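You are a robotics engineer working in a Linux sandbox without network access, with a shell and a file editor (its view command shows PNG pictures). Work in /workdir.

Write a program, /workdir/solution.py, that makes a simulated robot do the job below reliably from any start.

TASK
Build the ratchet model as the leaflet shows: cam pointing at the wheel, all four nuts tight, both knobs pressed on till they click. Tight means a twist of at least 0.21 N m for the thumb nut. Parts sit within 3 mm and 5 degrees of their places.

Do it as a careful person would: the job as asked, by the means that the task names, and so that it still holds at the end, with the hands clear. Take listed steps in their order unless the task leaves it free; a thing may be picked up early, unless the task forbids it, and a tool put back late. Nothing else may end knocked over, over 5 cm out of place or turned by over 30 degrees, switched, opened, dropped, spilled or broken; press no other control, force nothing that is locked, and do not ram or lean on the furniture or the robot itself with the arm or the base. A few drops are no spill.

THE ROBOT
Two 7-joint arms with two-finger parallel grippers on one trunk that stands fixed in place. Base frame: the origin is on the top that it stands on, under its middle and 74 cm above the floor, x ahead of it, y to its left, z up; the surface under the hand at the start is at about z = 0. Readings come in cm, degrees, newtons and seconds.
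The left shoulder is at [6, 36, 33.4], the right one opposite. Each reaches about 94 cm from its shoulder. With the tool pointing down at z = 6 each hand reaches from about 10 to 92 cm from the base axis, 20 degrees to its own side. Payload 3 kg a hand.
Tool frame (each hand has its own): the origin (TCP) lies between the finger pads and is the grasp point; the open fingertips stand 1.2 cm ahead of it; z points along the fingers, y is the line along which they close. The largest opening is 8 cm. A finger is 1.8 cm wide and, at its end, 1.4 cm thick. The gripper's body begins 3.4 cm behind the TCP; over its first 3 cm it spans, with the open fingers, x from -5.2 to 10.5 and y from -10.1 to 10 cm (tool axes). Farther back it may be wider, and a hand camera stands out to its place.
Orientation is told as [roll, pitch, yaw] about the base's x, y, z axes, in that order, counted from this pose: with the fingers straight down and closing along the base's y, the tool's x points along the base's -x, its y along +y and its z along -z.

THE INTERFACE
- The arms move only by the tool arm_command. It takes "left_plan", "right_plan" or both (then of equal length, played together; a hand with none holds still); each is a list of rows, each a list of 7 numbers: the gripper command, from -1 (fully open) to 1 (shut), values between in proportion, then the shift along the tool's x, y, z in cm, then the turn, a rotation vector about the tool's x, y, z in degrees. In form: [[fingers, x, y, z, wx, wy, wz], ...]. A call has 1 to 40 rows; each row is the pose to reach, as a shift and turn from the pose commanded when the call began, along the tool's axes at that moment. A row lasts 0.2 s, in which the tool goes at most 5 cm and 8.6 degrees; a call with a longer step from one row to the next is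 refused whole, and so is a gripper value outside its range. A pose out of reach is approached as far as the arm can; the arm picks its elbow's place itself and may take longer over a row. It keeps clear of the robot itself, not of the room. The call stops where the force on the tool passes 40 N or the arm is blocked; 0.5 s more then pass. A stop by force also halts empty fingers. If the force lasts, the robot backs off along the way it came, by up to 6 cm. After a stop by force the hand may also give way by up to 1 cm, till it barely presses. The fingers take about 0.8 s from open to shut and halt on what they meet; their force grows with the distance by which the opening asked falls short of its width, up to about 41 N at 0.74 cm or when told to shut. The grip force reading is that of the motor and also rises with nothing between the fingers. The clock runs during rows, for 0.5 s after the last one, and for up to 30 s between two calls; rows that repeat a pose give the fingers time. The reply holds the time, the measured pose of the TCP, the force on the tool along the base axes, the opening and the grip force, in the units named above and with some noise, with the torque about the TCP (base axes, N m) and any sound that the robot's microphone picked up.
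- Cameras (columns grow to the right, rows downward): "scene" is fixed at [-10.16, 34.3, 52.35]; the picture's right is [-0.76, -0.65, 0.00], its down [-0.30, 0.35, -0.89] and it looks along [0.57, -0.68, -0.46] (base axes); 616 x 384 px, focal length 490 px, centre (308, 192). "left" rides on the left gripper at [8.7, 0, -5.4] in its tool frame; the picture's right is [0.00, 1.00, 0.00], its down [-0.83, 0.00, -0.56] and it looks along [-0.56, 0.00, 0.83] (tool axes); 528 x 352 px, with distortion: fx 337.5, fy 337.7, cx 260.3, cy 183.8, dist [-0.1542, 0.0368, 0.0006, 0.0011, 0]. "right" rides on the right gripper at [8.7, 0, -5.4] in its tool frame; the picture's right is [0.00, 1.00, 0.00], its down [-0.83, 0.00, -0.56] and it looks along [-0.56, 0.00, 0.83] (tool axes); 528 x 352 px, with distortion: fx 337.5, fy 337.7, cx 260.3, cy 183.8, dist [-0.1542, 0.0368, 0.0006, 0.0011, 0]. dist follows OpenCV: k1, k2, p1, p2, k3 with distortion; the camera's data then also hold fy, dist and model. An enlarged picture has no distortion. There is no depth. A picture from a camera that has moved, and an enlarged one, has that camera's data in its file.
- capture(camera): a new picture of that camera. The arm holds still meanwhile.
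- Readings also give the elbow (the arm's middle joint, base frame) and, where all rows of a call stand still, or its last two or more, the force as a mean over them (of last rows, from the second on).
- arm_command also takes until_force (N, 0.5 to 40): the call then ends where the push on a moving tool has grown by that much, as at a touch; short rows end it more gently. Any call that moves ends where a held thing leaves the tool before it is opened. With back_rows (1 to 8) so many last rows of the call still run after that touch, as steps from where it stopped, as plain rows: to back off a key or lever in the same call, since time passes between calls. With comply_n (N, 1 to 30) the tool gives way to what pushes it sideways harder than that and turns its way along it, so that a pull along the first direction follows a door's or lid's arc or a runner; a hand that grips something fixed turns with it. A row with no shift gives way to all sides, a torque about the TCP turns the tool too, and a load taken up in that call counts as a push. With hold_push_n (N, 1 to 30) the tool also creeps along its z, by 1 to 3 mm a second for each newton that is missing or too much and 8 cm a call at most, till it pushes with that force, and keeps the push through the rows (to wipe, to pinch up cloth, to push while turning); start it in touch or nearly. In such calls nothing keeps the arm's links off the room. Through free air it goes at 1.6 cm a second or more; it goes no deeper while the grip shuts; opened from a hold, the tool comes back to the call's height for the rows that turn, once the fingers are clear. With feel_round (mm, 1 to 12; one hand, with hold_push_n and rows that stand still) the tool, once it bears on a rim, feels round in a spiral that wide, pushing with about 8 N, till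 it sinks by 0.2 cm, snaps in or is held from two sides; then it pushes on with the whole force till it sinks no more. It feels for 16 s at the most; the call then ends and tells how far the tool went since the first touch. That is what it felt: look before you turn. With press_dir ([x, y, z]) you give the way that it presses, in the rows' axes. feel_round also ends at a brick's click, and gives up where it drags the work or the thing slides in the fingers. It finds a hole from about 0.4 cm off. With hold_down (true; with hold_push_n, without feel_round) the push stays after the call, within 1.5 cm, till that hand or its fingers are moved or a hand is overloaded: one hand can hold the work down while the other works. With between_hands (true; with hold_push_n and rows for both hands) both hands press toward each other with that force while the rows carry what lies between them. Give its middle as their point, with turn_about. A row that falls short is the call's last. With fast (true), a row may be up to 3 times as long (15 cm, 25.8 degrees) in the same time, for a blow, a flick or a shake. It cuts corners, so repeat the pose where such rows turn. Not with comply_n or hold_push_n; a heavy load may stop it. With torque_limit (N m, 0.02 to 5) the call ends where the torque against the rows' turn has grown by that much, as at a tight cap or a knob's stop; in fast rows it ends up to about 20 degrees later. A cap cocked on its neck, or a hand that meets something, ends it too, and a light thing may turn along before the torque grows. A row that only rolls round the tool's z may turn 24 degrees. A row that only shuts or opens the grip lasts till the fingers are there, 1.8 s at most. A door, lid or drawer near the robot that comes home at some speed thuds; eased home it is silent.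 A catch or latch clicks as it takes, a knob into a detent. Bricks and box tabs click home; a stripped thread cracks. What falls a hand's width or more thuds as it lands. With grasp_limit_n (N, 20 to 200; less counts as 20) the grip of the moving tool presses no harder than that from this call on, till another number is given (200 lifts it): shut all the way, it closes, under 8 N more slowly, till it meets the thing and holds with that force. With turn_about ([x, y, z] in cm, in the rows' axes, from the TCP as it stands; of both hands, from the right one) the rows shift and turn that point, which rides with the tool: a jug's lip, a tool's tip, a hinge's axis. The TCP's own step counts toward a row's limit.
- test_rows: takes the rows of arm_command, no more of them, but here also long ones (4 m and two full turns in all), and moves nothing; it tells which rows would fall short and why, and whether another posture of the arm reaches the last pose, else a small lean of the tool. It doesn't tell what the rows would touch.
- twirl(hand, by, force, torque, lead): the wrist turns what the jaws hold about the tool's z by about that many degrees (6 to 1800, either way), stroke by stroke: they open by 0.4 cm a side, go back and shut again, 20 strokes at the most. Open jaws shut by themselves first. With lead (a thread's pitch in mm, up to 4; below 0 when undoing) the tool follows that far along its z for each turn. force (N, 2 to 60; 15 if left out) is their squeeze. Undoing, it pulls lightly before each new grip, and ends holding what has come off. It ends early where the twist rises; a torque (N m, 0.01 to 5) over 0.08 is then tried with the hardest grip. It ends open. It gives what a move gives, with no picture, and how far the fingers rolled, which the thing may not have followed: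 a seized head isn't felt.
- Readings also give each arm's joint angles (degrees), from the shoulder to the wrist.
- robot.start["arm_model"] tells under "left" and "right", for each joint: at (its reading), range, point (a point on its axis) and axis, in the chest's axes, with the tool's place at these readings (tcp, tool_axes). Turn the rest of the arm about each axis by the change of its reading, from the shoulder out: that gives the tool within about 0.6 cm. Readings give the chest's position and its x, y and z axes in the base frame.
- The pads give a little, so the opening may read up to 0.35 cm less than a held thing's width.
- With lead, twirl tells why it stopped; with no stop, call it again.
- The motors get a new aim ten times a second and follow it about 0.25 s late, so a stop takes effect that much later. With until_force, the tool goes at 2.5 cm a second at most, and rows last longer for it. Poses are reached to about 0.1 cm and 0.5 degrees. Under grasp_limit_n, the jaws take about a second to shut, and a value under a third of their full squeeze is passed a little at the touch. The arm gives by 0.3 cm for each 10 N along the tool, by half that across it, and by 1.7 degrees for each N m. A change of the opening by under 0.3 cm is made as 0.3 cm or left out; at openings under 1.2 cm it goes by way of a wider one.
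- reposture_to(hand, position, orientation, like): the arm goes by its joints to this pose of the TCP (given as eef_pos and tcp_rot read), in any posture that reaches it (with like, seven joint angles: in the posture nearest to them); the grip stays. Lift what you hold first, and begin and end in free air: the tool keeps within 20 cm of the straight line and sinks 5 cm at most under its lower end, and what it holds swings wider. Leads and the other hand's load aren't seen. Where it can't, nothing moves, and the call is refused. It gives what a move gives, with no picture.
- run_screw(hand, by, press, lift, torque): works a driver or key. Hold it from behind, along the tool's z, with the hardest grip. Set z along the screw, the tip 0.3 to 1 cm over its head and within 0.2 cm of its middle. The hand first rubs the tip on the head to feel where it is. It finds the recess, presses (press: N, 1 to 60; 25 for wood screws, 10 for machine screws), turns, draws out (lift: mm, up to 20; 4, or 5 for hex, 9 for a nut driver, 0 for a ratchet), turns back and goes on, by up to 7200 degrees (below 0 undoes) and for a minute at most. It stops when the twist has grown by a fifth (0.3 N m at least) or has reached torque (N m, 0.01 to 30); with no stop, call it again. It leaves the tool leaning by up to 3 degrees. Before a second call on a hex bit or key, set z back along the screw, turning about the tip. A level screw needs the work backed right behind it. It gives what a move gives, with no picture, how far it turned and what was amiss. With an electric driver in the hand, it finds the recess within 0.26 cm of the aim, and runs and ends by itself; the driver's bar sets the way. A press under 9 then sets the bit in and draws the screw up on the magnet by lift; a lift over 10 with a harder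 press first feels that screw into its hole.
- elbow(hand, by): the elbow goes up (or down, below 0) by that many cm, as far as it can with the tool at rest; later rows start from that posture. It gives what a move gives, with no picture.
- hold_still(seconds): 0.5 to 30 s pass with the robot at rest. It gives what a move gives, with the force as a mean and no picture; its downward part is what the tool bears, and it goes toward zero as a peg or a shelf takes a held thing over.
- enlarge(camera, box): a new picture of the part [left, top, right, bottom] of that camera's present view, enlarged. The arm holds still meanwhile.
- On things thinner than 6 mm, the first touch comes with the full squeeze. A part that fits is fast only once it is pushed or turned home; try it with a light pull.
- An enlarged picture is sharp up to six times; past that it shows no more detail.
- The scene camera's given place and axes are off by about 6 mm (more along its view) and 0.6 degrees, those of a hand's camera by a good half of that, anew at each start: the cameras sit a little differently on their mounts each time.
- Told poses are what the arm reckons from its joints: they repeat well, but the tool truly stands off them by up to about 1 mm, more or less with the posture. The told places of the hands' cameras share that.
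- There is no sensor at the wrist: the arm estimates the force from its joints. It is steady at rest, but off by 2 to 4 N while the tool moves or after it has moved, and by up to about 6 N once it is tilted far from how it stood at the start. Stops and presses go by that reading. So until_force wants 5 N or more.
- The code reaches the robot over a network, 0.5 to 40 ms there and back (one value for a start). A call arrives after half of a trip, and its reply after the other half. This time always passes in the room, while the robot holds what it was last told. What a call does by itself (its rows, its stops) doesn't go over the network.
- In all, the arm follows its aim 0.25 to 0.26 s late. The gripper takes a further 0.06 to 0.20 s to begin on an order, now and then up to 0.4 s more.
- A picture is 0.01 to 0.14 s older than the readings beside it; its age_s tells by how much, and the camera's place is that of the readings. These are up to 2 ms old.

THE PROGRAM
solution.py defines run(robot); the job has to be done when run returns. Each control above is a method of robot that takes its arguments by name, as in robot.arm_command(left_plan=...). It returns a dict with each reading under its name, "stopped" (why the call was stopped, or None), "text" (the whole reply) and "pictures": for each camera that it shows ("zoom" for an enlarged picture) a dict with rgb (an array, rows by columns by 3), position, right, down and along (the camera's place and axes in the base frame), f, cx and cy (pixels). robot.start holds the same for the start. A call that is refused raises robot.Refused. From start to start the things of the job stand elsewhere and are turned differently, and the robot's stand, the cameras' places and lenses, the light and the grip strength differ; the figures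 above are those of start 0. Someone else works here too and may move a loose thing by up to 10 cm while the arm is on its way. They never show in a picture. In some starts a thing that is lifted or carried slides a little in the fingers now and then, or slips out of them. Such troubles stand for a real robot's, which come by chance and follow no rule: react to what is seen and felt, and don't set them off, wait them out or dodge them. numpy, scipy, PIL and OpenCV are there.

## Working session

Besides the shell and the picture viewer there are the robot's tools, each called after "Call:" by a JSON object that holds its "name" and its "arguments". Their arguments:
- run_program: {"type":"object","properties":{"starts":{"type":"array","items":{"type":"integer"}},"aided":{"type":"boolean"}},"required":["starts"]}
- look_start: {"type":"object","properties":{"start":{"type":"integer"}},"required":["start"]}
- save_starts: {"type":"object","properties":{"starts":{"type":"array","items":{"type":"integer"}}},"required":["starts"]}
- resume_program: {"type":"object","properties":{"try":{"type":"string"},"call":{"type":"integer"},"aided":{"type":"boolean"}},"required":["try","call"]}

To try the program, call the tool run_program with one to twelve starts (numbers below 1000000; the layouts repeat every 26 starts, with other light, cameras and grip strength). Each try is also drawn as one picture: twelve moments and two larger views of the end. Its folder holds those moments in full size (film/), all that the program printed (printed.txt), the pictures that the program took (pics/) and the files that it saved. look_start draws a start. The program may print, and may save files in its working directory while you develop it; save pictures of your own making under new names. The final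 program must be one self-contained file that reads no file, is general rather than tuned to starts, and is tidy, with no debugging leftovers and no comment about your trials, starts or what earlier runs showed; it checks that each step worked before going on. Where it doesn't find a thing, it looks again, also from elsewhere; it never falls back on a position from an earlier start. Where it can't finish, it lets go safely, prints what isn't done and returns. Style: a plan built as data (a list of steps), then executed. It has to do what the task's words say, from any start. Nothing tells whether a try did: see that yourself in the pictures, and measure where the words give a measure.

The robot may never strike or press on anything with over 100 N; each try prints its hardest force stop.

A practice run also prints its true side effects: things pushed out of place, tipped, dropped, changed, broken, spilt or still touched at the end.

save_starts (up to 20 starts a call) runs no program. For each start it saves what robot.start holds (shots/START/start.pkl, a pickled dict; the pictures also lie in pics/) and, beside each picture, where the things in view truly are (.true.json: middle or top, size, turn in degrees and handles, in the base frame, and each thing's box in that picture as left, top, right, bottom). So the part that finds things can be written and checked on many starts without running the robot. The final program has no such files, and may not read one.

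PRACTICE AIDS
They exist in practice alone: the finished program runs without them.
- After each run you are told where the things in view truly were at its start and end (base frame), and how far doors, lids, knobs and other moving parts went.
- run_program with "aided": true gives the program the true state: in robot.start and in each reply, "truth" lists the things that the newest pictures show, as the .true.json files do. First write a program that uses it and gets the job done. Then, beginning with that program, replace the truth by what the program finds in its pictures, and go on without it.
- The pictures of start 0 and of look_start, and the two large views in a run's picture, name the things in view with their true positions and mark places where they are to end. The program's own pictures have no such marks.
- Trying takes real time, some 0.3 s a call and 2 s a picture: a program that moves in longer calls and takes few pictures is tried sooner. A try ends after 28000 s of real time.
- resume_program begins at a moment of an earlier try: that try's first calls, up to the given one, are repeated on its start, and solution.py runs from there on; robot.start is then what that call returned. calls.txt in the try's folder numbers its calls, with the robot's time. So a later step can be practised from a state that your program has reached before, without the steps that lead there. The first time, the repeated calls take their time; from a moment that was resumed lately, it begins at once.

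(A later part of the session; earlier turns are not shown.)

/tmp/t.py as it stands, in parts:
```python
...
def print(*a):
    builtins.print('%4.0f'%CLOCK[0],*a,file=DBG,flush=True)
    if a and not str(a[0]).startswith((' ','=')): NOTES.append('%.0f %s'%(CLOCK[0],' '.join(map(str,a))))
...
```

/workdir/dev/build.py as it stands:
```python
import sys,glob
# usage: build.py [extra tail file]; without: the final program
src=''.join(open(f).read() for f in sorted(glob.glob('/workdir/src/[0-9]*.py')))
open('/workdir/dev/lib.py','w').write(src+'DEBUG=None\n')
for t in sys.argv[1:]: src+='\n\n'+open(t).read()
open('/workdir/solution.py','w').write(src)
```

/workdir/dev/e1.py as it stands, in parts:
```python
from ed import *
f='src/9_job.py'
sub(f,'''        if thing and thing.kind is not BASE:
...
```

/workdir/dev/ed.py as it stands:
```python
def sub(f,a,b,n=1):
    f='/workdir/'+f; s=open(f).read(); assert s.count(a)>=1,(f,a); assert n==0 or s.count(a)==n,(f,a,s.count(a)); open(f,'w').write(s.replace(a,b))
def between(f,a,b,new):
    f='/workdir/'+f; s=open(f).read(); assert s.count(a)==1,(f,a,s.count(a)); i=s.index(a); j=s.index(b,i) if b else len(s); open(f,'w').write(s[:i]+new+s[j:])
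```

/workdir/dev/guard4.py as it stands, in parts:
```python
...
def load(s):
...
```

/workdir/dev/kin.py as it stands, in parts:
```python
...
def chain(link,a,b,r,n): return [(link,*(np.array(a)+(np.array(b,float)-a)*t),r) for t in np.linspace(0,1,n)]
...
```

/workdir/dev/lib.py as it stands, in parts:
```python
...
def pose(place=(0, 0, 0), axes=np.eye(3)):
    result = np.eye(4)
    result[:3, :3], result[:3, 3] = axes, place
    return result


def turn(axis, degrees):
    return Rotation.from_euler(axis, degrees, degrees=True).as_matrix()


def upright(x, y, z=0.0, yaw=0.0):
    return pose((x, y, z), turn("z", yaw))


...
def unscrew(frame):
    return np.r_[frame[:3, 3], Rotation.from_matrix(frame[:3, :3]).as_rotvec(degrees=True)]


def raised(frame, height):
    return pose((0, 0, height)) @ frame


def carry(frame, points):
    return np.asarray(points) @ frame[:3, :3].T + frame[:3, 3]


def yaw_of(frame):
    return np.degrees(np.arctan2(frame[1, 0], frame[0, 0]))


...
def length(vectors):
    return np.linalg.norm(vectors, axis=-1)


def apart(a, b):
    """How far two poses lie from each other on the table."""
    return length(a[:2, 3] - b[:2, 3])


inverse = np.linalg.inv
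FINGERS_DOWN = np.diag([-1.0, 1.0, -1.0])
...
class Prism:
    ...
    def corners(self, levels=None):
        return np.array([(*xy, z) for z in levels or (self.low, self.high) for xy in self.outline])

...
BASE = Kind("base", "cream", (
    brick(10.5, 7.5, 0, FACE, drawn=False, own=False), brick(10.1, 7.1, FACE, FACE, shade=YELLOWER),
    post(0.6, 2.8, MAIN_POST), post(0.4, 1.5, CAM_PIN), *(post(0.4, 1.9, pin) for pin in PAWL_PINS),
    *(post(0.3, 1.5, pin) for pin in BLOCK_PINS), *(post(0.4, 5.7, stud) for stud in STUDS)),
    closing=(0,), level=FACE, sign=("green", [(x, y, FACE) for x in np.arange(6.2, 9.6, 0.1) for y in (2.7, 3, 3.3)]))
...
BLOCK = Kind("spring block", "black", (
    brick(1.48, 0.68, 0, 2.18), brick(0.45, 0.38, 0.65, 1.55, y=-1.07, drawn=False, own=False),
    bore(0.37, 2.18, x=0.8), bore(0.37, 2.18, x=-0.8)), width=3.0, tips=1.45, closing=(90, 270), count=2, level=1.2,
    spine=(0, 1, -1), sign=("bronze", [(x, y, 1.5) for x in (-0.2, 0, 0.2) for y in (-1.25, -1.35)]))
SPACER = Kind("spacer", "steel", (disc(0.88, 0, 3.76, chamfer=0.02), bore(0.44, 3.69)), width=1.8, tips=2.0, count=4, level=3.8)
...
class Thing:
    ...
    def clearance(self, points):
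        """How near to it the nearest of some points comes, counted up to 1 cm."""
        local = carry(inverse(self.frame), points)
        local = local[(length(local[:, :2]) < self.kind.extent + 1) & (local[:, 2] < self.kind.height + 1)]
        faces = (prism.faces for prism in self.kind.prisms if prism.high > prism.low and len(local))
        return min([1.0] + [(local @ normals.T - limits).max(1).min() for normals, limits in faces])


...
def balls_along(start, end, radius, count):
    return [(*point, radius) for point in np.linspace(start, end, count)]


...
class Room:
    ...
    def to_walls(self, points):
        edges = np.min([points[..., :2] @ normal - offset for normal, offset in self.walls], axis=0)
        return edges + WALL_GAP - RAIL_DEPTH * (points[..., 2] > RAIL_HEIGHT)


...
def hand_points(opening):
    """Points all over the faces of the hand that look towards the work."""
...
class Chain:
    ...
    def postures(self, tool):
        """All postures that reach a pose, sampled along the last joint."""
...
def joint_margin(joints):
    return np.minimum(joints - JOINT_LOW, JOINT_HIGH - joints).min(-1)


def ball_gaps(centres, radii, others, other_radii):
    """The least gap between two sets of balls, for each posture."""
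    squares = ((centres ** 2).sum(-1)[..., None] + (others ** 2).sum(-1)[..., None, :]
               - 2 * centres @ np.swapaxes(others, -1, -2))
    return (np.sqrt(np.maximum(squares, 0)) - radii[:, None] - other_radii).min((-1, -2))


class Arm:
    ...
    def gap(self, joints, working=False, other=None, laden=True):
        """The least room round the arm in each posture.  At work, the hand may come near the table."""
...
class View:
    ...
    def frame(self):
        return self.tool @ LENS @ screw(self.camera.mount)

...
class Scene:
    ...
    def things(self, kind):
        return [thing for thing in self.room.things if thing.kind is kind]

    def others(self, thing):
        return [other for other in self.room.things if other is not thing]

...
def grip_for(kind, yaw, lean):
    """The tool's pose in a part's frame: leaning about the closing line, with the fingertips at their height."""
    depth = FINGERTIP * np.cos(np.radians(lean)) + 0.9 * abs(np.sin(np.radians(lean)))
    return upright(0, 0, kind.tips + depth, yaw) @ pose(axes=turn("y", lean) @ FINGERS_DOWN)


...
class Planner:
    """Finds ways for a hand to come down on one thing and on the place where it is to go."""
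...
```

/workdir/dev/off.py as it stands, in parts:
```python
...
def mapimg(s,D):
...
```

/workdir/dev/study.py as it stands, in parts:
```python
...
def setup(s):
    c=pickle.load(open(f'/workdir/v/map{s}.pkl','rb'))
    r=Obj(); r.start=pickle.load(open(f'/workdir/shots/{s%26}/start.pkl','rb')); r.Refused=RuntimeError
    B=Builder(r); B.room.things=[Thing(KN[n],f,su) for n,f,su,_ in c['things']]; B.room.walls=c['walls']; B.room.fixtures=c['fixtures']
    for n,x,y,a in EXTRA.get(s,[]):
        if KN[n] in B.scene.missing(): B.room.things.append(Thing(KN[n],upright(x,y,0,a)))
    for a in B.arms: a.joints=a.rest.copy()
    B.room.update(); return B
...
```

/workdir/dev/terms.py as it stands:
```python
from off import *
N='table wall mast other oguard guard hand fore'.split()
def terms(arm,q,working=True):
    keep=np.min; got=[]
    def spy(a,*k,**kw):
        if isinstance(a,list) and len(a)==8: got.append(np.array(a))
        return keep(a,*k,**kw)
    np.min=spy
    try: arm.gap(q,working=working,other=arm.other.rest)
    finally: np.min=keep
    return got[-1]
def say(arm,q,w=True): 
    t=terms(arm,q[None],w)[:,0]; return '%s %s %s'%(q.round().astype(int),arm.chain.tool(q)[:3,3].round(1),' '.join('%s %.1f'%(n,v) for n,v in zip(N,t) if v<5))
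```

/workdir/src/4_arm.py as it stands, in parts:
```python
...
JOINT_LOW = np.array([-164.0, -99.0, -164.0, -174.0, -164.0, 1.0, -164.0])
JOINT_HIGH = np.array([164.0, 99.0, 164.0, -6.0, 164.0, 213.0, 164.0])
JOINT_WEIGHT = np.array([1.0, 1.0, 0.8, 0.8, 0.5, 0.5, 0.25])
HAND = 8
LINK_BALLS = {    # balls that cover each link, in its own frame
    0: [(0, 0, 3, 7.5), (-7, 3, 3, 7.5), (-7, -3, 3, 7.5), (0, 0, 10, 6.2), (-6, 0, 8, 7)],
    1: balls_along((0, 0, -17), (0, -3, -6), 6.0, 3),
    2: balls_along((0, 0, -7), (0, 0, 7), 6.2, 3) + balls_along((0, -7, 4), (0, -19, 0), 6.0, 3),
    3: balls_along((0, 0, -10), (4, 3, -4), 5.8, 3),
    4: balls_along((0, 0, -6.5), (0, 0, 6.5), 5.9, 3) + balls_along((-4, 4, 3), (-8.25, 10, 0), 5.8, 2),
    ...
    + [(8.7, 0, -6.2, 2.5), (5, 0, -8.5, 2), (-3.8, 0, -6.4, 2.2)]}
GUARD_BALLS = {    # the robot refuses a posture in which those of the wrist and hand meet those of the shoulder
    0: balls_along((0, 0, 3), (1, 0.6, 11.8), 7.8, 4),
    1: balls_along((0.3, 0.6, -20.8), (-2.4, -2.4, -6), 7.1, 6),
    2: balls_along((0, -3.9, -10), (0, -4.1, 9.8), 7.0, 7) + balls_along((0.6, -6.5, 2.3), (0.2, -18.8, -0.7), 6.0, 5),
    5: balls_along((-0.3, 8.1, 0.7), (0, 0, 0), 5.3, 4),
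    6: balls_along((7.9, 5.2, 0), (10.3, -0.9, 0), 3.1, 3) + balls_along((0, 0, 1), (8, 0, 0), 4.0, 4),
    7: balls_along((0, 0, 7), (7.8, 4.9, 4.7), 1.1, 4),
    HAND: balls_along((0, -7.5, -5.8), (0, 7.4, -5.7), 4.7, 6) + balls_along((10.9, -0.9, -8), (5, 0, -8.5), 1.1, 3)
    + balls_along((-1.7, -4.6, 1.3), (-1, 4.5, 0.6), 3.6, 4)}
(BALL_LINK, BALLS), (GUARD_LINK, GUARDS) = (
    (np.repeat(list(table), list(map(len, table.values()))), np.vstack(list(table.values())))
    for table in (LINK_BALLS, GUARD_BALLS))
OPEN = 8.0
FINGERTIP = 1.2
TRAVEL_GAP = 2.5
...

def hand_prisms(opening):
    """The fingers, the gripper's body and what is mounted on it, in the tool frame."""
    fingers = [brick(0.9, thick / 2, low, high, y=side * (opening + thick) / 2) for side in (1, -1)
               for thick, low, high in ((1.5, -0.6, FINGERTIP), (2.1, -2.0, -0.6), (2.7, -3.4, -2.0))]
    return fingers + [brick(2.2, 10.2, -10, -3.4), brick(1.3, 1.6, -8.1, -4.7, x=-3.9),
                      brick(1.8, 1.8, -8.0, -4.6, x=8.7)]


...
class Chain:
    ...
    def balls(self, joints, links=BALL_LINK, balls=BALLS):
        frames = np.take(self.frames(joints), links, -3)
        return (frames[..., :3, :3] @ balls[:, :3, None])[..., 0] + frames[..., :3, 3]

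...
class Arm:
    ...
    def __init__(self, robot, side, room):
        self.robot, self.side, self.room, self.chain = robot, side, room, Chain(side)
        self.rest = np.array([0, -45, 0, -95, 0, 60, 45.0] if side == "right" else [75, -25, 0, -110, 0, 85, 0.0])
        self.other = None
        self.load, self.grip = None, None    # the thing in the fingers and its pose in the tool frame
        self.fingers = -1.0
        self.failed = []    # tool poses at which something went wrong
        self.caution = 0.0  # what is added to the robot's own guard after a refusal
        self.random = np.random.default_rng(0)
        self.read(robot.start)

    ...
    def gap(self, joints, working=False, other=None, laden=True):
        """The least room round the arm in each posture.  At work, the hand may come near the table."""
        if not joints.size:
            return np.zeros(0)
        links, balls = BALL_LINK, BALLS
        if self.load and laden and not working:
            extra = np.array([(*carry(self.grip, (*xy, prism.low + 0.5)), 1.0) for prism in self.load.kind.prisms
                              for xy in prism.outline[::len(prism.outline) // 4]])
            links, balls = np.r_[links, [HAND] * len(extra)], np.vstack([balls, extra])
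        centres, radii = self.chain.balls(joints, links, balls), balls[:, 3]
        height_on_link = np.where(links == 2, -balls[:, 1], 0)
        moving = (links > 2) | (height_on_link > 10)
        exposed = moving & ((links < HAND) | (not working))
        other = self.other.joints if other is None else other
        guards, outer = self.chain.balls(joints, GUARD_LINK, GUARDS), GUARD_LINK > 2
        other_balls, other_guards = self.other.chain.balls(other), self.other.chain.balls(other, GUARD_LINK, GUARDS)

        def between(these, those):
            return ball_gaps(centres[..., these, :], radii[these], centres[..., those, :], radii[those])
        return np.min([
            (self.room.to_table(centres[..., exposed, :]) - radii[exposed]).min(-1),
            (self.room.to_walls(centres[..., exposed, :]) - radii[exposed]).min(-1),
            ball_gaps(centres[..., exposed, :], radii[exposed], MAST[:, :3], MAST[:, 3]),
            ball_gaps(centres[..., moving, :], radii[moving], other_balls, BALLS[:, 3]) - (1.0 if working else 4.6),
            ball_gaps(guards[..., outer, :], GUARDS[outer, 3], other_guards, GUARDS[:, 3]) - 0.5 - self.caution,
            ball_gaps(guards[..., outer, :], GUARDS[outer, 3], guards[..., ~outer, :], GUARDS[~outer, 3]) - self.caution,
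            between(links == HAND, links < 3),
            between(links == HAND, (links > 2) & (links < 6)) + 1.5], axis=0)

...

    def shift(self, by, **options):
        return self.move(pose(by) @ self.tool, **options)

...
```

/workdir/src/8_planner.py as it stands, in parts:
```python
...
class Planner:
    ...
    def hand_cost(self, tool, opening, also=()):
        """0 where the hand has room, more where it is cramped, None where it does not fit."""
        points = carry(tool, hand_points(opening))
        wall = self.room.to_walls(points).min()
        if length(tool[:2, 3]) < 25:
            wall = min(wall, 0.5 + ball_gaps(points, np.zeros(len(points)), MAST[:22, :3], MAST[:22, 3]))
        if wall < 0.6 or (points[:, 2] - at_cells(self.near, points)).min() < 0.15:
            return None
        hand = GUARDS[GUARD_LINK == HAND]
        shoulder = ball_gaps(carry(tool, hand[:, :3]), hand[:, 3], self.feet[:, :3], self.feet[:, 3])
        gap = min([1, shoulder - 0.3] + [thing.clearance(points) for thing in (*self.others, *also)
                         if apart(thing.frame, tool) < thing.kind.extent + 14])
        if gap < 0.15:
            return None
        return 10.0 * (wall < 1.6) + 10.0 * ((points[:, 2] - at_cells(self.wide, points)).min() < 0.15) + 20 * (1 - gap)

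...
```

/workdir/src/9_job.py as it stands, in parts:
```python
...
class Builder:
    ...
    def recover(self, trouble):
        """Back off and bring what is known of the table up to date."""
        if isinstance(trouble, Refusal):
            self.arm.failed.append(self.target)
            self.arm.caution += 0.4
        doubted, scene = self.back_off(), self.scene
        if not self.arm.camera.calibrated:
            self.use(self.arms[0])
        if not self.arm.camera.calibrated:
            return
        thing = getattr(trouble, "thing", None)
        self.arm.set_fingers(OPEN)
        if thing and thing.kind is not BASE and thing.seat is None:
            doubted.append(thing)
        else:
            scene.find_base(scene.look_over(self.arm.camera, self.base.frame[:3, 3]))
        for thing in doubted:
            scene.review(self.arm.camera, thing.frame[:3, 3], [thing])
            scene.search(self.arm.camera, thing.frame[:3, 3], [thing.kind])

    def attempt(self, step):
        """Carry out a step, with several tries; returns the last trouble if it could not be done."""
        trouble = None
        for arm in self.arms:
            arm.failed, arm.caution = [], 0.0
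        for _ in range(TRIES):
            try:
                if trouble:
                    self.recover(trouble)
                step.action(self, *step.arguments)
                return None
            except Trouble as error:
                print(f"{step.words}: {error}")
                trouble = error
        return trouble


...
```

```bash
cd /workdir/dev; export OMP_NUM_THREADS=1 OPENBLAS_NUM_THREADS=1; python3 - <<'E'
from ed import *
A='src/4_arm.py'
between(A,'GUARD_BALLS = {','OPEN = 8.0','''GUARD_BALLS = {    # the robot refuses a posture in which those of the wrist and hand meet those of the shoulder
    0: balls_along((0.6, 0.6, 6.3), (0.5, 0.6, 12.4), 8.5, 4),
    1: balls_along((0.7, -1.7, -21.1), (-1.6, -2.4, -5.9), 6.0, 5),
    2: balls_along((-0.6, -8.8, -10.8), (-0.1, -8.7, 10.4), 10.3, 5) + balls_along((0.6, -6.5, 2.3), (0.2, -18.8, -0.7), 6.0, 4),
    5: balls_along((-0.5, 8, 0.6), (2.3, 0, -0.6), 6.3, 3) + [(0, 8.3, -6, 3.0)],
    6: balls_along((5.9, 6.3, 0), (10.4, 1, 0), 1.6, 3) + balls_along((0, 0, 1), (7.5, 0, 0.4), 3.9, 3),
    7: balls_along((0, 0, 7), (8, 3.5, 2.6), 0.6, 3),
    HAND: balls_along((0.2, -7.9, -5.3), (0.2, 7.9, -5.3), 3.7, 7) + balls_along((0.2, -7.4, -8.3), (0.2, 7.4, -8.3), 4.2, 6)
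    + [(8.1, 0, -7.1, 3.9), (7.9, 0, -8, 3.9), (-3.3, 0.7, -5.3, 3.3), (-3, 0.6, -6.4, 3.3)]
    + balls_along((0, 0.5, 0.2), (0, 1.4, -2.5), 2.8, 3) + balls_along((0, -0.5, 0.2), (0, -1.4, -2.5), 2.8, 3)}
(BALL_LINK, BALLS), (GUARD_LINK, GUARDS) = (
    (np.repeat(list(table), list(map(len, table.values()))), np.vstack(list(table.values())))
    for table in (LINK_BALLS, GUARD_BALLS))
''')
sub(A,'JOINT_HIGH = np.array([164.0, 99.0, 164.0, -6.0, 164.0, 213.0, 164.0])','JOINT_HIGH = np.array([164.0, 99.0, 164.0, -6.0, 164.0, 206.0, 164.0])')
sub(A,'''def hand_prisms(opening):''','''def guards_at(opening):
    """The guard's balls, with those of the fingers set to an opening."""
    guards = GUARDS.copy()
    guards[-6:, 1] += np.sign(guards[-6:, 1]) * opening / 2
    return guards


def hand_prisms(opening):''')
sub(A,"        self.caution = 0.0  # what is added to the robot's own guard after a refusal\n","")
sub(A,"guards, outer = self.chain.balls(joints, GUARD_LINK, GUARDS), GUARD_LINK > 2","guards, outer = self.chain.balls(joints, GUARD_LINK, guards_at(3.0 if working else OPEN)), GUARD_LINK > 2")
sub(A," - 0.5 - self.caution,"," - 0.5,")
sub(A,"GUARDS[~outer, 3]) - self.caution,","GUARDS[~outer, 3]),")
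sub(A,"between(links == HAND, links < 3),","between(links == HAND, links < 3) + 1.5,")
sub(A,'''    def shift(self, by, **options):''','''    def reaches(self, goal):
        """Ask the robot whether the tool can go straight to a pose."""
        way = unscrew(inverse(self.tool) @ goal)
        rows = [[self.fingers, *map(float, way * share)] for share in np.linspace(0.1, 1, 10)]
        return "fall short:" not in self.robot.test_rows(**{f"{self.side}_plan": rows})["text"]

    def shift(self, by, **options):''')
P='src/8_planner.py'
sub(P,"hand = GUARDS[GUARD_LINK == HAND]","hand = guards_at(opening)[GUARD_LINK == HAND]")
sub(P,"gap = min([1, shoulder - 0.3]","gap = min([1, shoulder - 0.1]")
J='src/9_job.py'
sub(J,"            self.arm.caution += 0.4\n","")
sub(J,"arm.failed, arm.caution = [], 0.0","arm.failed = []")
E
python3 build.py; cat study.py; python3 - <<'E'
import pickle,collections
O=pickle.load(open('/workdir/runs/057_start3/guard.pkl','rb'))
print(collections.Counter(o['test'][:110] for o in O if 'test' in o).most_common(3))
E
ls -d ../runs/*_start{6,10,11,14,16,18,21,25,20}/ckpt.pkl 2>/dev/null | tr '\n' ' '
```

```text
from terms import *
EXTRA={0:[('cover',42.5,-17,-90)],10:[('cover',42.5,13,-90)],6:[('red pawl',18.8,-69.0,82)],11:[('cam',14.9,14.8,-45)],12:[('cam',28.8,5.2,-55)],14:[('spring block',14.3,-47.6,143)],20:[('spring block',24.95,-80.9,-43)]}
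def setup(s):
    c=pickle.load(open(f'/workdir/v/map{s}.pkl','rb'))
    r=Obj(); r.start=pickle.load(open(f'/workdir/shots/{s%26}/start.pkl','rb')); r.Refused=RuntimeError
    B=Builder(r); B.room.things=[Thing(KN[n],f,su) for n,f,su,_ in c['things']]; B.room.walls=c['walls']; B.room.fixtures=c['fixtures']
    for n,x,y,a in EXTRA.get(s,[]):
        if KN[n] in B.scene.missing(): B.room.things.append(Thing(KN[n],upright(x,y,0,a)))
    for a in B.arms: a.joints=a.rest.copy()
    B.room.update(); return B
def tag(w):
    l=180-tilt_of(w.take.tool); l*=np.sign(w.take.tool[2,0]+1e-9)
    return '%s%.0f%s'%(w.arm.side[0],l,'~'*w.rough+'_'*int(w.take.lift[2]<8)+'/'*int(length(w.take.lift[:2])>1))
def study(s):
    B=setup(s); out=[]; t0=time.time()
    def goto(arm,q,what):
        B.room.update([arm.load]); arm.other.joints=arm.other.rest.copy(); t=time.time()
        try: arm.route(q)
        except Trouble: out.append('\n   !path(%s) %s -> %s\n'%(what,say(arm,arm.joints,False),say(arm,q,False)))
        if time.time()-t>4: out.append('slow(%s %.0f)'%(what,time.time()-t))
        arm.joints=q.copy(); B.arm=arm
    def take(w):
        goto(w.arm,w.take.hover,'take '+w.thing.kind.name[:4]); w.arm.load,w.arm.grip=w.thing,inverse(w.thing.frame)@w.take.tool; w.arm.grip=inverse(w.arm.grip)
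        goto(w.arm,w.put.hover,'put '+w.thing.kind.name[:4]); w.arm.load=None; w.thing.frame=levelled(w.put.tool@w.arm.grip)
        if 180-tilt_of(w.take.tool)>25 or w.arm.side=='left' or w.take.lift[2]<8 or length(w.take.lift[:2])>1: out.append('%s:%s'%(w.thing.kind.name[:3],tag(w)))
        B.last=w.thing
    def relay(w): out.append('>'+w.thing.kind.name[:3]+'~'*w.rough); take(w); w.thing.frame[2,3]=0
    def draw(h):
        goto(h.arm,h.take.hover,'haul'); n=round(length(h.shift)); out.append('H%d'%n); B.scene.move_base(drawn_along(B.base.frame,h.post,h.shift/length(h.shift),n)[-1])
    B.take,B.relay,B.draw_base=take,relay,draw; B.scene.search=lambda *a:0
    for i,step in enumerate(PLAN):
        try:
            if step.action is Builder.make_room: B.make_room(*step.arguments)
            if step.action is Builder.put:
                p=step.arguments[0]; B.fetch(p); B.last.seat=raised(p.seat,p.rest); B.scene.move_base(B.base.frame)
            if step.action is Builder.tighten:
                pl=Planner(B.room,B.seated(step.arguments[0])); o=[x for a in B.arms if (x:=pl.sweep(a))]
                if not o or max(x[2] for x in o)<150: out.append('!sweep%s'%[int(x[2]) for x in o])
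        except Trouble as e: out.append('!%d %s'%(i,e)); break
    return '%d (%.0fs) '%(s,time.time()-t0)+' '.join(out)
if __name__=='__main__':
    from multiprocessing import Pool
    for l in Pool(2).imap(study,[int(a) for a in sys.argv[1:]] or range(26)): print(l,flush=True)
[('every row is in reach', 25), ('right hand would fall short: row 9, 10, 11, 12, 13, 14, 15, 16, 17, 18, 19, 20 (row 9: the arm would meet the ', 3)]
../runs/039_start10/ckpt.pkl ../runs/039_start11/ckpt.pkl ../runs/039_start6/ckpt.pkl ../runs/040_start14/ckpt.pkl ../runs/040_start16/ckpt.pkl ../runs/040_start18/ckpt.pkl ../runs/040_start20/ckpt.pkl ../runs/040_start21/ckpt.pkl ../runs/041_start25/ckpt.pkl ../runs/053_start10/ckpt.pkl ../runs/053_start11/ckpt.pkl ../runs/053_start6/ckpt.pkl ../runs/056_start10/ckpt.pkl ../runs/056_start11/ckpt.pkl ../runs/056_start16/ckpt.pkl ../runs/056_start6/ckpt.pkl 
```

```bash
cd /workdir/dev; export OMP_NUM_THREADS=1 OPENBLAS_NUM_THREADS=1; python3 - <<'E'
from ed import *
sub('src/4_arm.py','''return "fall short:" not in self''','''return "fall short" not in self''')
E
python3 build.py; time python3 study.py 10 11 14 16 18 25 21 6 0 3
```

```text
10 (119s) gre:r12/ red:r-12_ cam:r0/ >spr~ spr:r58~/ >spr >spa H11 thu:r0/ >thu thu:l0 >thu thu:r-12/ thu:l0
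11 (18s) !2 no way was found to bring the bush to its place
14 (107s) gre:r12_ >red~ red:r0~_/ cam:r0/ spr:r-30 !8 no way was found to bring the spring block to its place
16 (77s) bus:r0_ gre:r0_ >spr~ spr:r-12~_ spr:r0_ spa:r0_ spa:r-12/ thu:r0_/
18 (131s) >yel >pur H5 >bus~ bus:r45~ bus:r0_ slow(put whee 4) whe:r0_ gre:r0/ red:r36 cam:r0_ >spr spr:r52 spr:l0 H3 H4 thu:r0/
25 (317s) gre:r0/ spr:r0_ >pur >spa H10 spa:r58/ spa:r-22/ H5 !sweep[90] >thu thu:l0
21 (105s) spr:r-12_ spa:r0/ spa:r-22/ slow(take spac 6) slow(put spac 7) spa:r12_ >pur >thu H5 H9
6 (108s) H4 gre:r0_ >red red:r-12_ red:l0 >spr spr:r58 spr:l0 spa:r12_ >yel H3 >thu thu:r0/ thu:l0 >thu thu:l0
Still running in the background as job /tmp/bash_jobs.1000/7c70bb6e2013 (pid 9580).
```

```bash
cd /workdir/dev; export OMP_NUM_THREADS=1 OPENBLAS_NUM_THREADS=1; kill -- -$(cat /tmp/bash_jobs.1000/7c70bb6e2013/pid); cat > near.py <<'E'
from study import *
import collections
def look(s,name):
    B=setup(s); t=min(B.scene.things(KN[name]),key=lambda t:length(t.frame[:2,3]-(6,-36))); d=t.frame[:2,3]-(6,-36); bear=np.degrees(np.arctan2(d[1],d[0]))
    print(s,name,length(d).round(1),bear.round(),'near:',[(o.kind.name[:6],round(apart(o.frame,t.frame)),round(yaw_of(pose(axes=turn('z',np.degrees(np.arctan2(*(o.frame-t.frame)[1::-1,3]))-bear))))) for o in B.scene.others(t) if apart(o.frame,t.frame)<o.kind.extent+14])
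    pl=Planner(B.room,t); kind=t.kind
    for lean in (-28,-20,0,24,36,45,52,58):
        row=[]
        for yaw in range(-90,91,30):
            g=raised(grip_for(kind,0,lean),.7-kind.tips if kind in (BLOCK,SPACER) else 0)
            T=upright(*t.frame[:3,3],bear+yaw+180*(lean<=0))@pose((.5*np.sign(lean-.1),0,0))@g; op=4.5
            P=carry(T,hand_points(op)); h=guards_at(op)[GUARD_LINK==HAND]; sh=ball_gaps(carry(T,h[:,:3]),h[:,3],pl.feet[:,:3],pl.feet[:,3]); cl=min(o.clearance(P) for o in pl.others)
            best=[]
            for arm in B.arms:
                q=arm.chain.postures(T); q=q[joint_margin(q)>1.5]
                if len(q): tt=terms(arm,q); k=tt.min(0).argmax(); best.append('%.1f%s'%(tt[:,k].min(),N[tt[:,k].argmin()][:2]))
                else: best.append('-')
            row.append('%4.1f %4.1f %-13s'%(sh,min(cl,P[:,2].min()),'/'.join(best)))
        print('%3d'%lean,'|'.join(row))
for a in sys.argv[1:]: s,n=a.split(':'); look(int(s),n)
E
python3 near.py 11:bush "14:spring block" "10:spring block"
```

```text
11 bush 13.1 21.0 near: [('base', 20, 24), ('green ', 15, -111), ('thumb ', 12, -36), ('spring', 5, 60), ('spacer', 12, 87), ('spacer', 8, -70)]
-28 -6.5  0.3 -6.5gu/-7.0og|-2.2 -0.3 -2.2gu/-2.7og| 0.4 -0.4 0.4gu/-0.1og | 0.7 -0.7 -/0.2og      | 1.1 -0.7 1.1gu/0.6og  |-2.7  0.3 -2.7gu/-3.2og|-6.9 -0.4 -6.9gu/-7.4og
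-20 -6.9  0.3 -6.9gu/-7.4og|-2.8 -0.2 -2.8gu/-3.3og|-0.4  0.1 -0.4gu/-0.9og|-0.1 -0.3 -0.1gu/-0.6og| 0.4  0.3 0.4gu/-0.1og |-3.3  0.3 -3.3gu/-3.8og|-7.2 -0.4 -7.2gu/-7.7og
  0 -7.6 -0.1 -7.6gu/-8.1og|-4.8  0.0 -4.8gu/-5.3og|-2.2 -0.1 -2.2gu/-2.7og|-2.2 -0.2 -2.2gu/-2.7og|-1.4  0.3 -1.4gu/-1.9og|-5.2  0.3 -5.2gu/-5.7og|-7.7 -0.2 -7.7gu/-8.2og
 24 -6.9  0.3 -6.9gu/-7.4og|-2.9 -0.2 -2.9gu/-3.4og|-3.2  0.1 -3.2gu/-3.7og|-3.9 -0.1 -3.9gu/-4.4og|-3.1  0.3 -3.1gu/-3.6og|-3.3  0.3 -3.3gu/-3.8og|-7.2 -0.2 -7.2gu/-7.7og
 36 -6.3  0.3 -6.4wa/-     |-1.9 -0.4 -11.9wa/-2.4og|-1.6  0.1 -1.6gu/-2.1og|-1.8 -0.1 -1.8gu/-2.3og|-1.5  0.3 -1.5gu/-2.0og|-2.4  0.0 -2.4gu/-2.9og|-6.8 -0.3 -6.8gu/-7.3og
 45 -5.9  0.3 -/-          |-1.3 -0.5 -1.3gu/-     |-0.1  0.1 -0.1gu/-0.6og|-0.1 -0.1 -0.8ta/-0.8ta|-0.1  0.0 -0.6ta/-0.6og|-1.7 -0.0 -1.7gu/-2.2og|-6.3 -0.3 -/-6.8og     
 52 -5.5  0.3 -5.5gu/-     |-0.8 -0.4 -0.8gu/-     | 1.0  0.1 1.0gu/0.5ta  | 1.2 -0.5 -1.6ta/-1.6ta| 1.0 -0.1 -1.2ta/-1.6ta|-1.3 -0.4 -1.3gu/-1.8og|-5.9 -0.2 -5.9gu/-6.4og
 58 -5.1 -0.4 -5.1gu/-     |-0.4 -0.4 -0.4gu/-     | 1.3 -0.2 1.5gu/-0.9ta | 2.3 -0.5 -1.8ta/-2.1ta| 1.2 -0.5 -1.3ta/-2.7ta|-0.9 -0.5 -0.9gu/-1.4og|-5.6 -0.5 -5.6gu/-6.1og
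14 spring block 14.3 -54.0 near: [('green ', 14, 103)]
-28 -4.6  0.7 -13.5wa/-    |-0.4  0.7 -19.2wa/-    | 2.4  0.7 -11.4wa/-    | 2.8  0.7 -9.2wa/-     | 2.9  0.7 -4.5wa/-     |-1.3  0.7 -3.2wa/-     |-5.3  0.6 -5.3gu/-     
-20 -4.9  0.7 -10.1wa/-    |-1.0  0.7 -15.0wa/-    | 1.6  0.7 -15.0wa/-    | 1.9  0.7 -12.7wa/-    | 2.4  0.7 -10.0wa/-    |-1.9  0.7 -2.5wa/-     |-5.5  0.7 -5.5gu/-     
  0 -5.5  0.7 -6.2wa/-     |-2.9  0.7 -7.9wa/-     |-0.1  0.7 -5.8wa/-     |-0.1  0.7 -5.2wa/-     | 0.1  0.7 -5.0wa/-     |-3.6  0.7 -4.7wa/-     |-5.7  0.7 -5.7gu/-     
 24 -4.9  0.7 -12.9wa/-    |-1.0  0.7 -17.9wa/-    |-1.3  0.7 -17.3wa/-    |-1.9  0.7 -15.5wa/-    |-1.1  0.7 -11.0wa/-    |-1.9  0.7 -3.1wa/-     |-5.5  0.7 -5.5gu/-     
 36 -4.4  0.7 -16.6wa/-    |-0.1  0.7 -13.0wa/-    | 0.4  0.7 -14.3wa/-    | 0.2  0.7 -11.6wa/-    | 0.5  0.7 -5.7wa/-     |-1.1  0.7 -2.0wa/-     |-5.2  0.7 -5.2gu/-5.7og
 45 -4.0  0.7 -/-          | 0.5  0.7 -14.4wa/-    | 1.9  0.7 -15.9wa/-    | 1.9  0.7 -12.7wa/-    | 1.9  0.7 -6.0wa/-     |-0.5  0.7 -1.8wa/-     |-4.9  0.7 -/-5.4og     
 52 -3.7  0.7 -9.8wa/-     | 1.0  0.7 -16.2wa/-    | 3.1  0.7 -17.9wa/-    | 3.2  0.7 -14.3wa/-    | 2.8  0.7 -6.5wa/-     |-0.1  0.7 -1.7wa/-     |-4.7  0.7 -4.7gu/-5.2og
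 58 -3.4  0.2 -10.6wa/-    | 1.3  0.2 -17.5wa/-    | 3.1  0.2 -19.3wa/-    | 4.2  0.2 -15.5wa/-    | 2.8  0.2 -7.1wa/-     | 0.3  0.2 -1.7wa/-     |-4.4  0.2 -4.4gu/-4.9og
10 spring block 12.3 -40.0 near: [('green ', 14, 45), ('red pa', 8, 89), ('thumb ', 13, 22)]
-28 -6.3  0.7 -14.4wa/-    |-1.9  0.7 -17.2wa/-    | 0.3  0.7 -15.2wa/-    | 0.6  0.7 -/-          | 0.9 -0.1 -4.9wa/-     |-3.1  0.3 -3.1gu/-3.6og|-7.3 -0.4 -7.3gu/-7.8og
-20 -6.7  0.7 -12.9wa/-    |-2.5  0.7 -13.8wa/-    |-0.5  0.7 -10.2wa/-    |-0.2  0.7 -7.8wa/-     | 0.3  0.7 -3.9wa/-     |-3.7  0.7 -3.7gu/-4.2og|-7.5  0.7 -7.5gu/-8.0og
  0 -7.6  0.7 -8.9wa/-     |-4.6  0.7 -4.6gu/-     |-2.3  0.7 -2.7wa/-     |-2.2  0.7 -2.2gu/-     |-1.7  0.7 -1.8wa/-     |-5.5  0.7 -5.5gu/-     |-7.8  0.7 -7.8gu/-     
 24 -6.7  0.7 -13.5wa/-    |-2.6  0.7 -16.2wa/-    |-3.4  0.7 -13.8wa/-    |-4.0  0.7 -11.2wa/-    |-3.1  0.7 -4.6wa/-     |-3.7  0.7 -3.7gu/-4.2og|-7.5  0.7 -7.5gu/-8.0og
 36 -6.1  0.7 -17.1wa/-    |-1.6  0.7 -/-          |-1.7  0.7 -9.7wa/-     |-1.9  0.7 -5.3wa/-     |-1.6  0.7 -1.6gu/-     |-2.8  0.7 -/-3.3og     |-7.1  0.7 -7.1gu/-7.6og
 45 -5.6  0.7 -/-          |-1.0  0.7 -12.0wa/-    |-0.2  0.7 -11.2wa/-    |-0.2  0.7 -6.0wa/-     |-0.2  0.7 -0.5wa/-     |-2.2  0.7 -2.2gu/-2.7og|-6.7 -0.1 -/-7.2og     
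 52 -5.2  0.7 -9.7wa/-     |-0.5  0.7 -14.0wa/-    | 1.0  0.7 -13.1wa/-    | 1.1  0.7 -7.2wa/-     | 0.8  0.3 -0.7wa/-     |-1.7  0.6 -1.7gu/-2.2og|-6.4 -0.2 -6.4gu/-6.9og
 58 -4.9  0.2 -10.8wa/-    |-0.2  0.2 -15.4wa/-    | 1.2  0.2 -14.4wa/-    | 2.2  0.2 -8.1wa/-     | 0.8 -0.1 -0.8wa/-     |-1.4  0.2 -1.4gu/-     |-6.1 -0.5 -6.1gu/-6.6og
```

```bash
cd /workdir/dev; export OMP_NUM_THREADS=1 OPENBLAS_NUM_THREADS=1; cat > near2.py <<'E'
from study import *
def hard(s):
    B=setup(s); return B,[t for t in B.room.things if t.kind is not BASE and length(carry(t.frame,t.kind.middle)[:2]-(6,-36))<14.6]
def margin(B,pl,T,op):
    P=carry(T,hand_points(op)); h=guards_at(op)[GUARD_LINK==HAND]; sh=ball_gaps(carry(T,h[:,:3]),h[:,3],pl.feet[:,:3],pl.feet[:,3])
    return min(sh,B.room.to_walls(P).min()),P
def search(s):
    B,ts=hard(s); out=[]; rng=np.random.default_rng(0)
    for t in ts:
        keep=B.room.things; B.room.things=[x for x in keep if x is t or x.kind is BASE and 0]; pl=Planner(B.room,t); B.room.things=keep
        kind=t.kind; d=t.frame[:2,3]-(6,-36); line='%d %s r%.1f@%.0f wall %.1f:'%(s,kind.name,length(d),np.degrees(np.arctan2(d[1],d[0])),B.room.to_walls(t.frame[:3,3]))
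        core=carry(t.frame,[(x,0,z) for x in kind.spine for z in np.arange(.1,min(kind.height,3.7),.1)])
        for mode,side in (('grip',0),('grip',12),('grip',25),('poke',35)):
            C=[]
            for i in range(2500):
                yaw,lean,sl=rng.uniform(0,360),rng.uniform(-35,62),rng.uniform(-side,side); R=turn('z',yaw)@turn('y',lean)@turn('x',sl)@FINGERS_DOWN
                op=0 if mode=='poke' else rng.choice([3.6,5.5,8]); c=core[rng.integers(len(core))]
                if mode=='poke': k=np.vstack([p.corners() for p in hand_prisms(0)[:6]])@R.T; T=pose(np.r_[c[:2],kind.height]-k[k[:,2].argmin()],R)
                else: T=pose(c-R@(rng.uniform(-.6,.6),rng.uniform(-1,1)*(op-3.2)/2,rng.uniform(-.2,.9)),R)
                m,P=margin(B,pl,T,op)
                if m>-1 and P[:,2].min()>.2 and (mode=='poke' or t.clearance(P)>.1): C.append((m,T,(round(lean),round(sl),op)))
            C.sort(key=lambda c:-c[0]); best=(-9,)
            for m,T,w in C[:120]:
                if m<best[0]: break
                for arm in B.arms:
                    q=arm.chain.postures(T); q=q[joint_margin(q)>1.5]
                    if len(q): best=max(best,(round(min(m,arm.gap(q,working=True,other=arm.other.rest).max()),1),arm.side[0],*w))
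            line+='  %s%d %s'%(mode[0],side,' '.join(map(str,best)))
        out.append(line)
    return '\n'.join(out)
if __name__=='__main__':
    from multiprocessing import Pool
    for l in Pool(2).imap(search,[int(a) for a in sys.argv[1:]] or range(26)):
        if l: print(l,flush=True)
E
time python3 near2.py
```

```text
0 bush r13.9@-6 wall 46.8:  g0 0.6 r 45 0 5.5  g12 -0.2 r -12 0 3.6  g25 -9  p35 3.0 r 59 16 0
3 spring block r12.6@-63 wall 17.0:  g0 1.5 r 53 0 3.6  g12 0.9 r -23 6 5.5  g25 0.3 r -10 3 3.6  p35 2.7 r 60 -28 0
6 spring block r12.9@58 wall 48.8:  g0 1.2 r 56 0 5.5  g12 1.4 r 57 -5 8.0  g25 0.5 r 51 -3 8.0  p35 1.6 r 61 31 0
9 spring block r14.0@-31 wall 20.9:  g0 2.5 r 51 0 3.6  g12 2.7 r -29 -1 3.6  g25 2.6 r -30 13 3.6  p35 3.7 r 53 -24 0
10 spring block r12.3@-40 wall 10.3:  g0 0.5 r 54 0 3.6  g12 0.2 r 43 -4 3.6  g25 0.5 r 54 -12 5.5  p35 1.2 r -27 34 0
11 bush r13.1@21 wall 27.7:  g0 -0.4 r -16 0 5.5  g12 -9  g25 -9  p35 2.1 r 56 6 0
14 spring block r14.3@-54 wall 6.6:  g0 -3.9 r 2 0 8.0  g12 -9  g25 -9  p35 -0.7 r 5 32 0
15 red pawl r14.5@49 wall 29.2:  g0 3.0 r 55 0 8.0  g12 1.7 r -22 3 8.0  g25 1.8 r -32 4 8.0  p35 3.2 r 60 12 0
16 spring block r13.4@43 wall 26.6:  g0 2.8 r 61 0 3.6  g12 2.1 r -29 0 8.0  g25 2.8 r 57 10 3.6  p35 2.9 r 61 29 0
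18 bush r12.0@-45 wall 34.4:  g0 -0.5 r 45 0 5.5  g12 -0.8 r -12 0 3.6  g25 -9  p35 1.8 r 59 -6 0
18 spring block r13.8@42 wall 52.1:  g0 2.7 r 58 0 5.5  g12 2.4 r 58 -7 5.5  g25 2.5 r 53 -7 8.0  p35 2.6 r 61 34 0
21 spring block r14.0@-69 wall 35.1:  g0 3.8 r 56 0 5.5  g12 3.7 r 54 4 5.5  g25 2.0 r -19 -10 8.0  p35 4.1 r 61 27 0
25 spacer r12.3@-25 wall 42.7:  g0 1.8 r 59 0 3.6  g12 1.7 r 57 4 3.6  g25 1.6 r 61 0 8.0  p35 1.3 r 60 13 0
real	0m11.010s
user	0m19.648s
sys	0m0.350s
```

```bash
cd /workdir/dev; export OMP_NUM_THREADS=1 OPENBLAS_NUM_THREADS=1; ls ../shots/14/pics ../runs/040_start14 | head -30; cat > _a.py <<'E'
from study import *
for s in range(26):
    c=pickle.load(open(f'/workdir/v/map{s}.pkl','rb')); print(s,c['walls'][0][0].round(3),round(c['walls'][0][1],1),end=' | ')
s=14; c=pickle.load(open(f'/workdir/v/map{s}.pkl','rb')); m=mapimg(s,c)[110:360,200:470]
a=cv2.imread(glob.glob('/workdir/shots/14/pics/*scene.png')[0]); m=cv2.resize(m,(415,384))
cv2.imwrite('/workdir/v/a.png',np.hstack([a,m]))
E
python3 _a.py
```

```text
../runs/040_start14:
calls.txt
ckpt.pkl
film
film.png
log.pkl
pics
printed.txt
ref.pkl
solution.py
survey.pkl

../shots/14/pics:
000_left.json
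000_left.png
000_left.true.json
000_right.json
000_right.png
000_right.true.json
000_scene.json
000_scene.png
000_scene.true.json
0 [0. 1.] -82.7 | 1 [-0.01  1.  ] -83.0 | 2 [0. 1.] -72.7 | 3 [0. 1.] -62.7 | 4 [0. 1.] -92.7 | 5 [0. 1.] -52.7 | 6 [0. 1.] -72.4 | 7 [0. 1.] -53.0 | 8 [0. 1.] -52.7 | 9 [0. 1.] -62.7 | 10 [0. 1.] -52.7 | 11 [0. 1.] -57.4 | 12 [0. 1.] -72.4 | 13 [0. 1.] -82.7 | 14 [0. 1.] -52.7 | 15 [0. 1.] -52.7 | 16 [0.02 1.  ] -51.7 | 17 [0. 1.] -82.7 | 18 [0. 1.] -77.4 | 19 [0. 1.] -52.4 | 20 [-0.01  1.  ] -82.7 | 21 [0. 1.] -82.7 | 22 [0. 1.] -52.7 | 23 [0. 1.] -52.7 | 24 [0.01 1.  ] -62.2 | 25 [0. 1.] -82.4 | 
```

View /workdir/v/a.png

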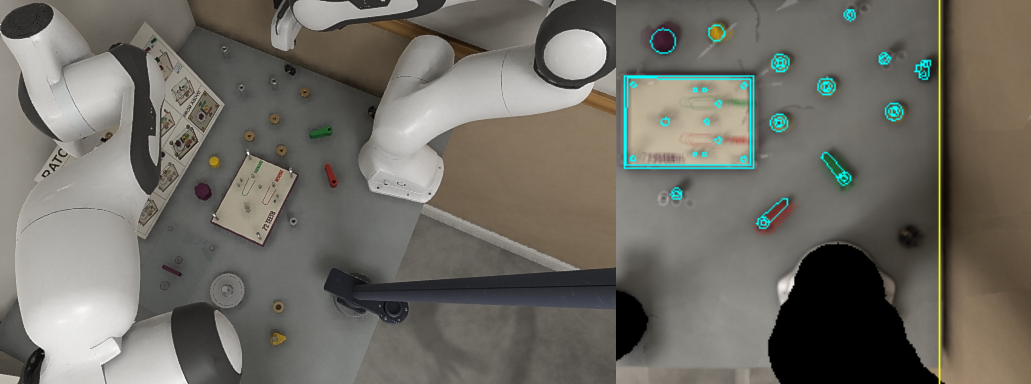

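```bash
cd /workdir/dev; export OMP_NUM_THREADS=1 OPENBLAS_NUM_THREADS=1; cat > near3.py <<'E'
from near2 import *
from scipy.optimize import differential_evolution as de
K0=np.vstack([p.corners() for p in hand_prisms(0)[:6]])
def search(a):
    s,mode,side=a; B,ts=hard(s); t=min(ts,key=lambda t:length(t.frame[:2,3]-(6,-36))); keep=B.room.things; B.room.things=[t]; pl=Planner(B.room,t); kind=t.kind; arm=B.arms[0]
    def f(x,show=False):
        yaw,lean,sl,ax,ay,az,op,sp,h=x; R=turn('z',yaw)@turn('y',lean)@turn('x',sl)@FINGERS_DOWN; c=carry(t.frame,(sp*max(kind.spine),0,h*kind.height))
        if mode=='poke':
            k=np.vstack([p.corners() for p in hand_prisms(op)[:6]])@R.T; T=pose(np.r_[c[:2],kind.height]-k[k[:,2].argmin()],R)
        else: T=pose(c-R@(ax,ay*op/2,az),R)
        m,P=margin(B,pl,T,op); pen=min(0,P[:,2].min()-.2)+(0 if mode=='poke' else min(0,t.clearance(P)-.15))
        if m+3*pen<-2 and not show: return 20-m-3*pen
        q=arm.chain.postures(T); q=q[joint_margin(q)>1.5]
        if not len(q): return 19
        g=arm.gap(q,working=True,other=arm.other.rest)
        if show: return '%d %s %s%d: hand %.1f pen %.1f x %s %s'%(s,kind.name,mode,side,m,pen,x.round(1),say(arm,q[g.argmax()]))
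        return -min(m,g.max())-3*pen
    r=de(f,[(0,360),(-40,62),(-side-.01,side),(-.6,.6),(-.8,.8),(-.2,.9),(0,8),(-1,1),(.1,.8)],popsize=14,maxiter=70,seed=1,polish=False)
    return f(r.x,True)
if __name__=='__main__':
    from multiprocessing import Pool
    for l in Pool(2).imap(search,[(s,m,sd) for s in (14,10,11,18) for m,sd in (('grip',0),('grip',30),('poke',45))]): print(l,flush=True)
E
time python3 near3.py
```

```text
14 spring block grip0: hand -0.4 pen -0.0 x [134.5  -0.3  -0.   -0.    0.8   0.7   8.   -0.6   0.4] [  14   18  -27 -172  136  168  123] [ 16.9 -45.8   1.6] wall -0.1 guard -0.4 hand 3.8
14 spring block grip30: hand -0.2 pen 0.0 x [134.4   0.4   7.9  -0.1   0.7   0.9   7.6  -0.8   0.8] [  20   21  -26 -169  143  175  123] [ 17.  -46.1   2.1] wall 1.7 guard -0.2 hand 4.2
14 spring block poke45: hand 0.0 pen 0.0 x [140.2   6.4  38.9   0.2   0.2   0.1   0.1  -1.    0.6] [  55   49  -57 -162 -147  193   54] [ 15.3 -49.    4.2] wall 0.0 guard 0.0 hand 4.3
10 spring block grip0: hand 0.4 pen 0.0 x [176.4 -13.6  -0.   -0.6   0.2   0.9   7.6   1.    0.4] [ -22   21   21 -172  108  187  120] [ 17.3 -43.3   1.6] wall 0.4 guard 0.4 hand 4.2
10 spring block grip30: hand 1.3 pen 0.0 x [ 8.1 54.5 -1.6  0.5 -0.4  0.8  3.1  0.9  0.8] [  65   44  -49 -163   36  126    3] [ 17.3 -43.2   1.8] wall 3.5 guard 1.4 hand 3.4
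10 spring block poke45: hand 1.4 pen 0.0 x [126.1 -28.1  36.9   0.1   0.8   0.8   0.    1.    0.7] [  85   58  -63 -169   60  113 -147] [ 16.1 -44.3   4.3] wall 4.9 guard 1.4
11 bush grip0: hand 2.1 pen 0.0 x [ 9.6 54.1 -0.  -0.5 -0.6  0.9  8.   0.7  0.8] [ -21   27   32 -161  -12  129   63] [ 18.3 -28.7   1.7] table 5.0 guard 2.1
11 bush grip30: hand 2.1 pen -0.0 x [27.8 54.4 -0.3 -0.5  0.6  0.9  7.9 -0.9  0.8] [  29   22   -8 -161   -5  129   42] [ 19.8 -33.3   1.7] table 5.0 guard 2.1
11 bush poke45: hand 2.7 pen 0.0 x [331.1  59.9   0.3   0.4  -0.5   0.5   8.   -0.4   0.4] [  75   49  -55 -153   65   89   21] [ 21.4 -26.7   2.3] table 4.5 guard 2.8
18 bush grip0: hand 1.8 pen 0.0 x [302.   54.6  -0.   -0.5  -0.6   0.9   8.    0.8   0.8] [  32   50  -55 -158   58  101    9] [ 16.8 -43.5   1.7] table 5.0 guard 1.8 hand 4.8
18 bush grip30: hand 1.8 pen -0.0 x [321.1  54.2  -0.5  -0.5   0.6   0.9   8.    0.2   0.8] [ -10   25  -28 -163   11  130   30] [ 13.3 -46.8   1.7] table 5.0 guard 1.8
18 bush poke45: hand 2.4 pen 0.0 x [262.2  59.8   0.   -0.   -0.2   0.2   7.9   0.8   0.2] [  13   56  -58 -155   70   82   18] [ 19.8 -45.8   2.3] table 4.5 guard 2.4
real	3m1.187s
user	5m49.604s
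sys	0m2.435s
```

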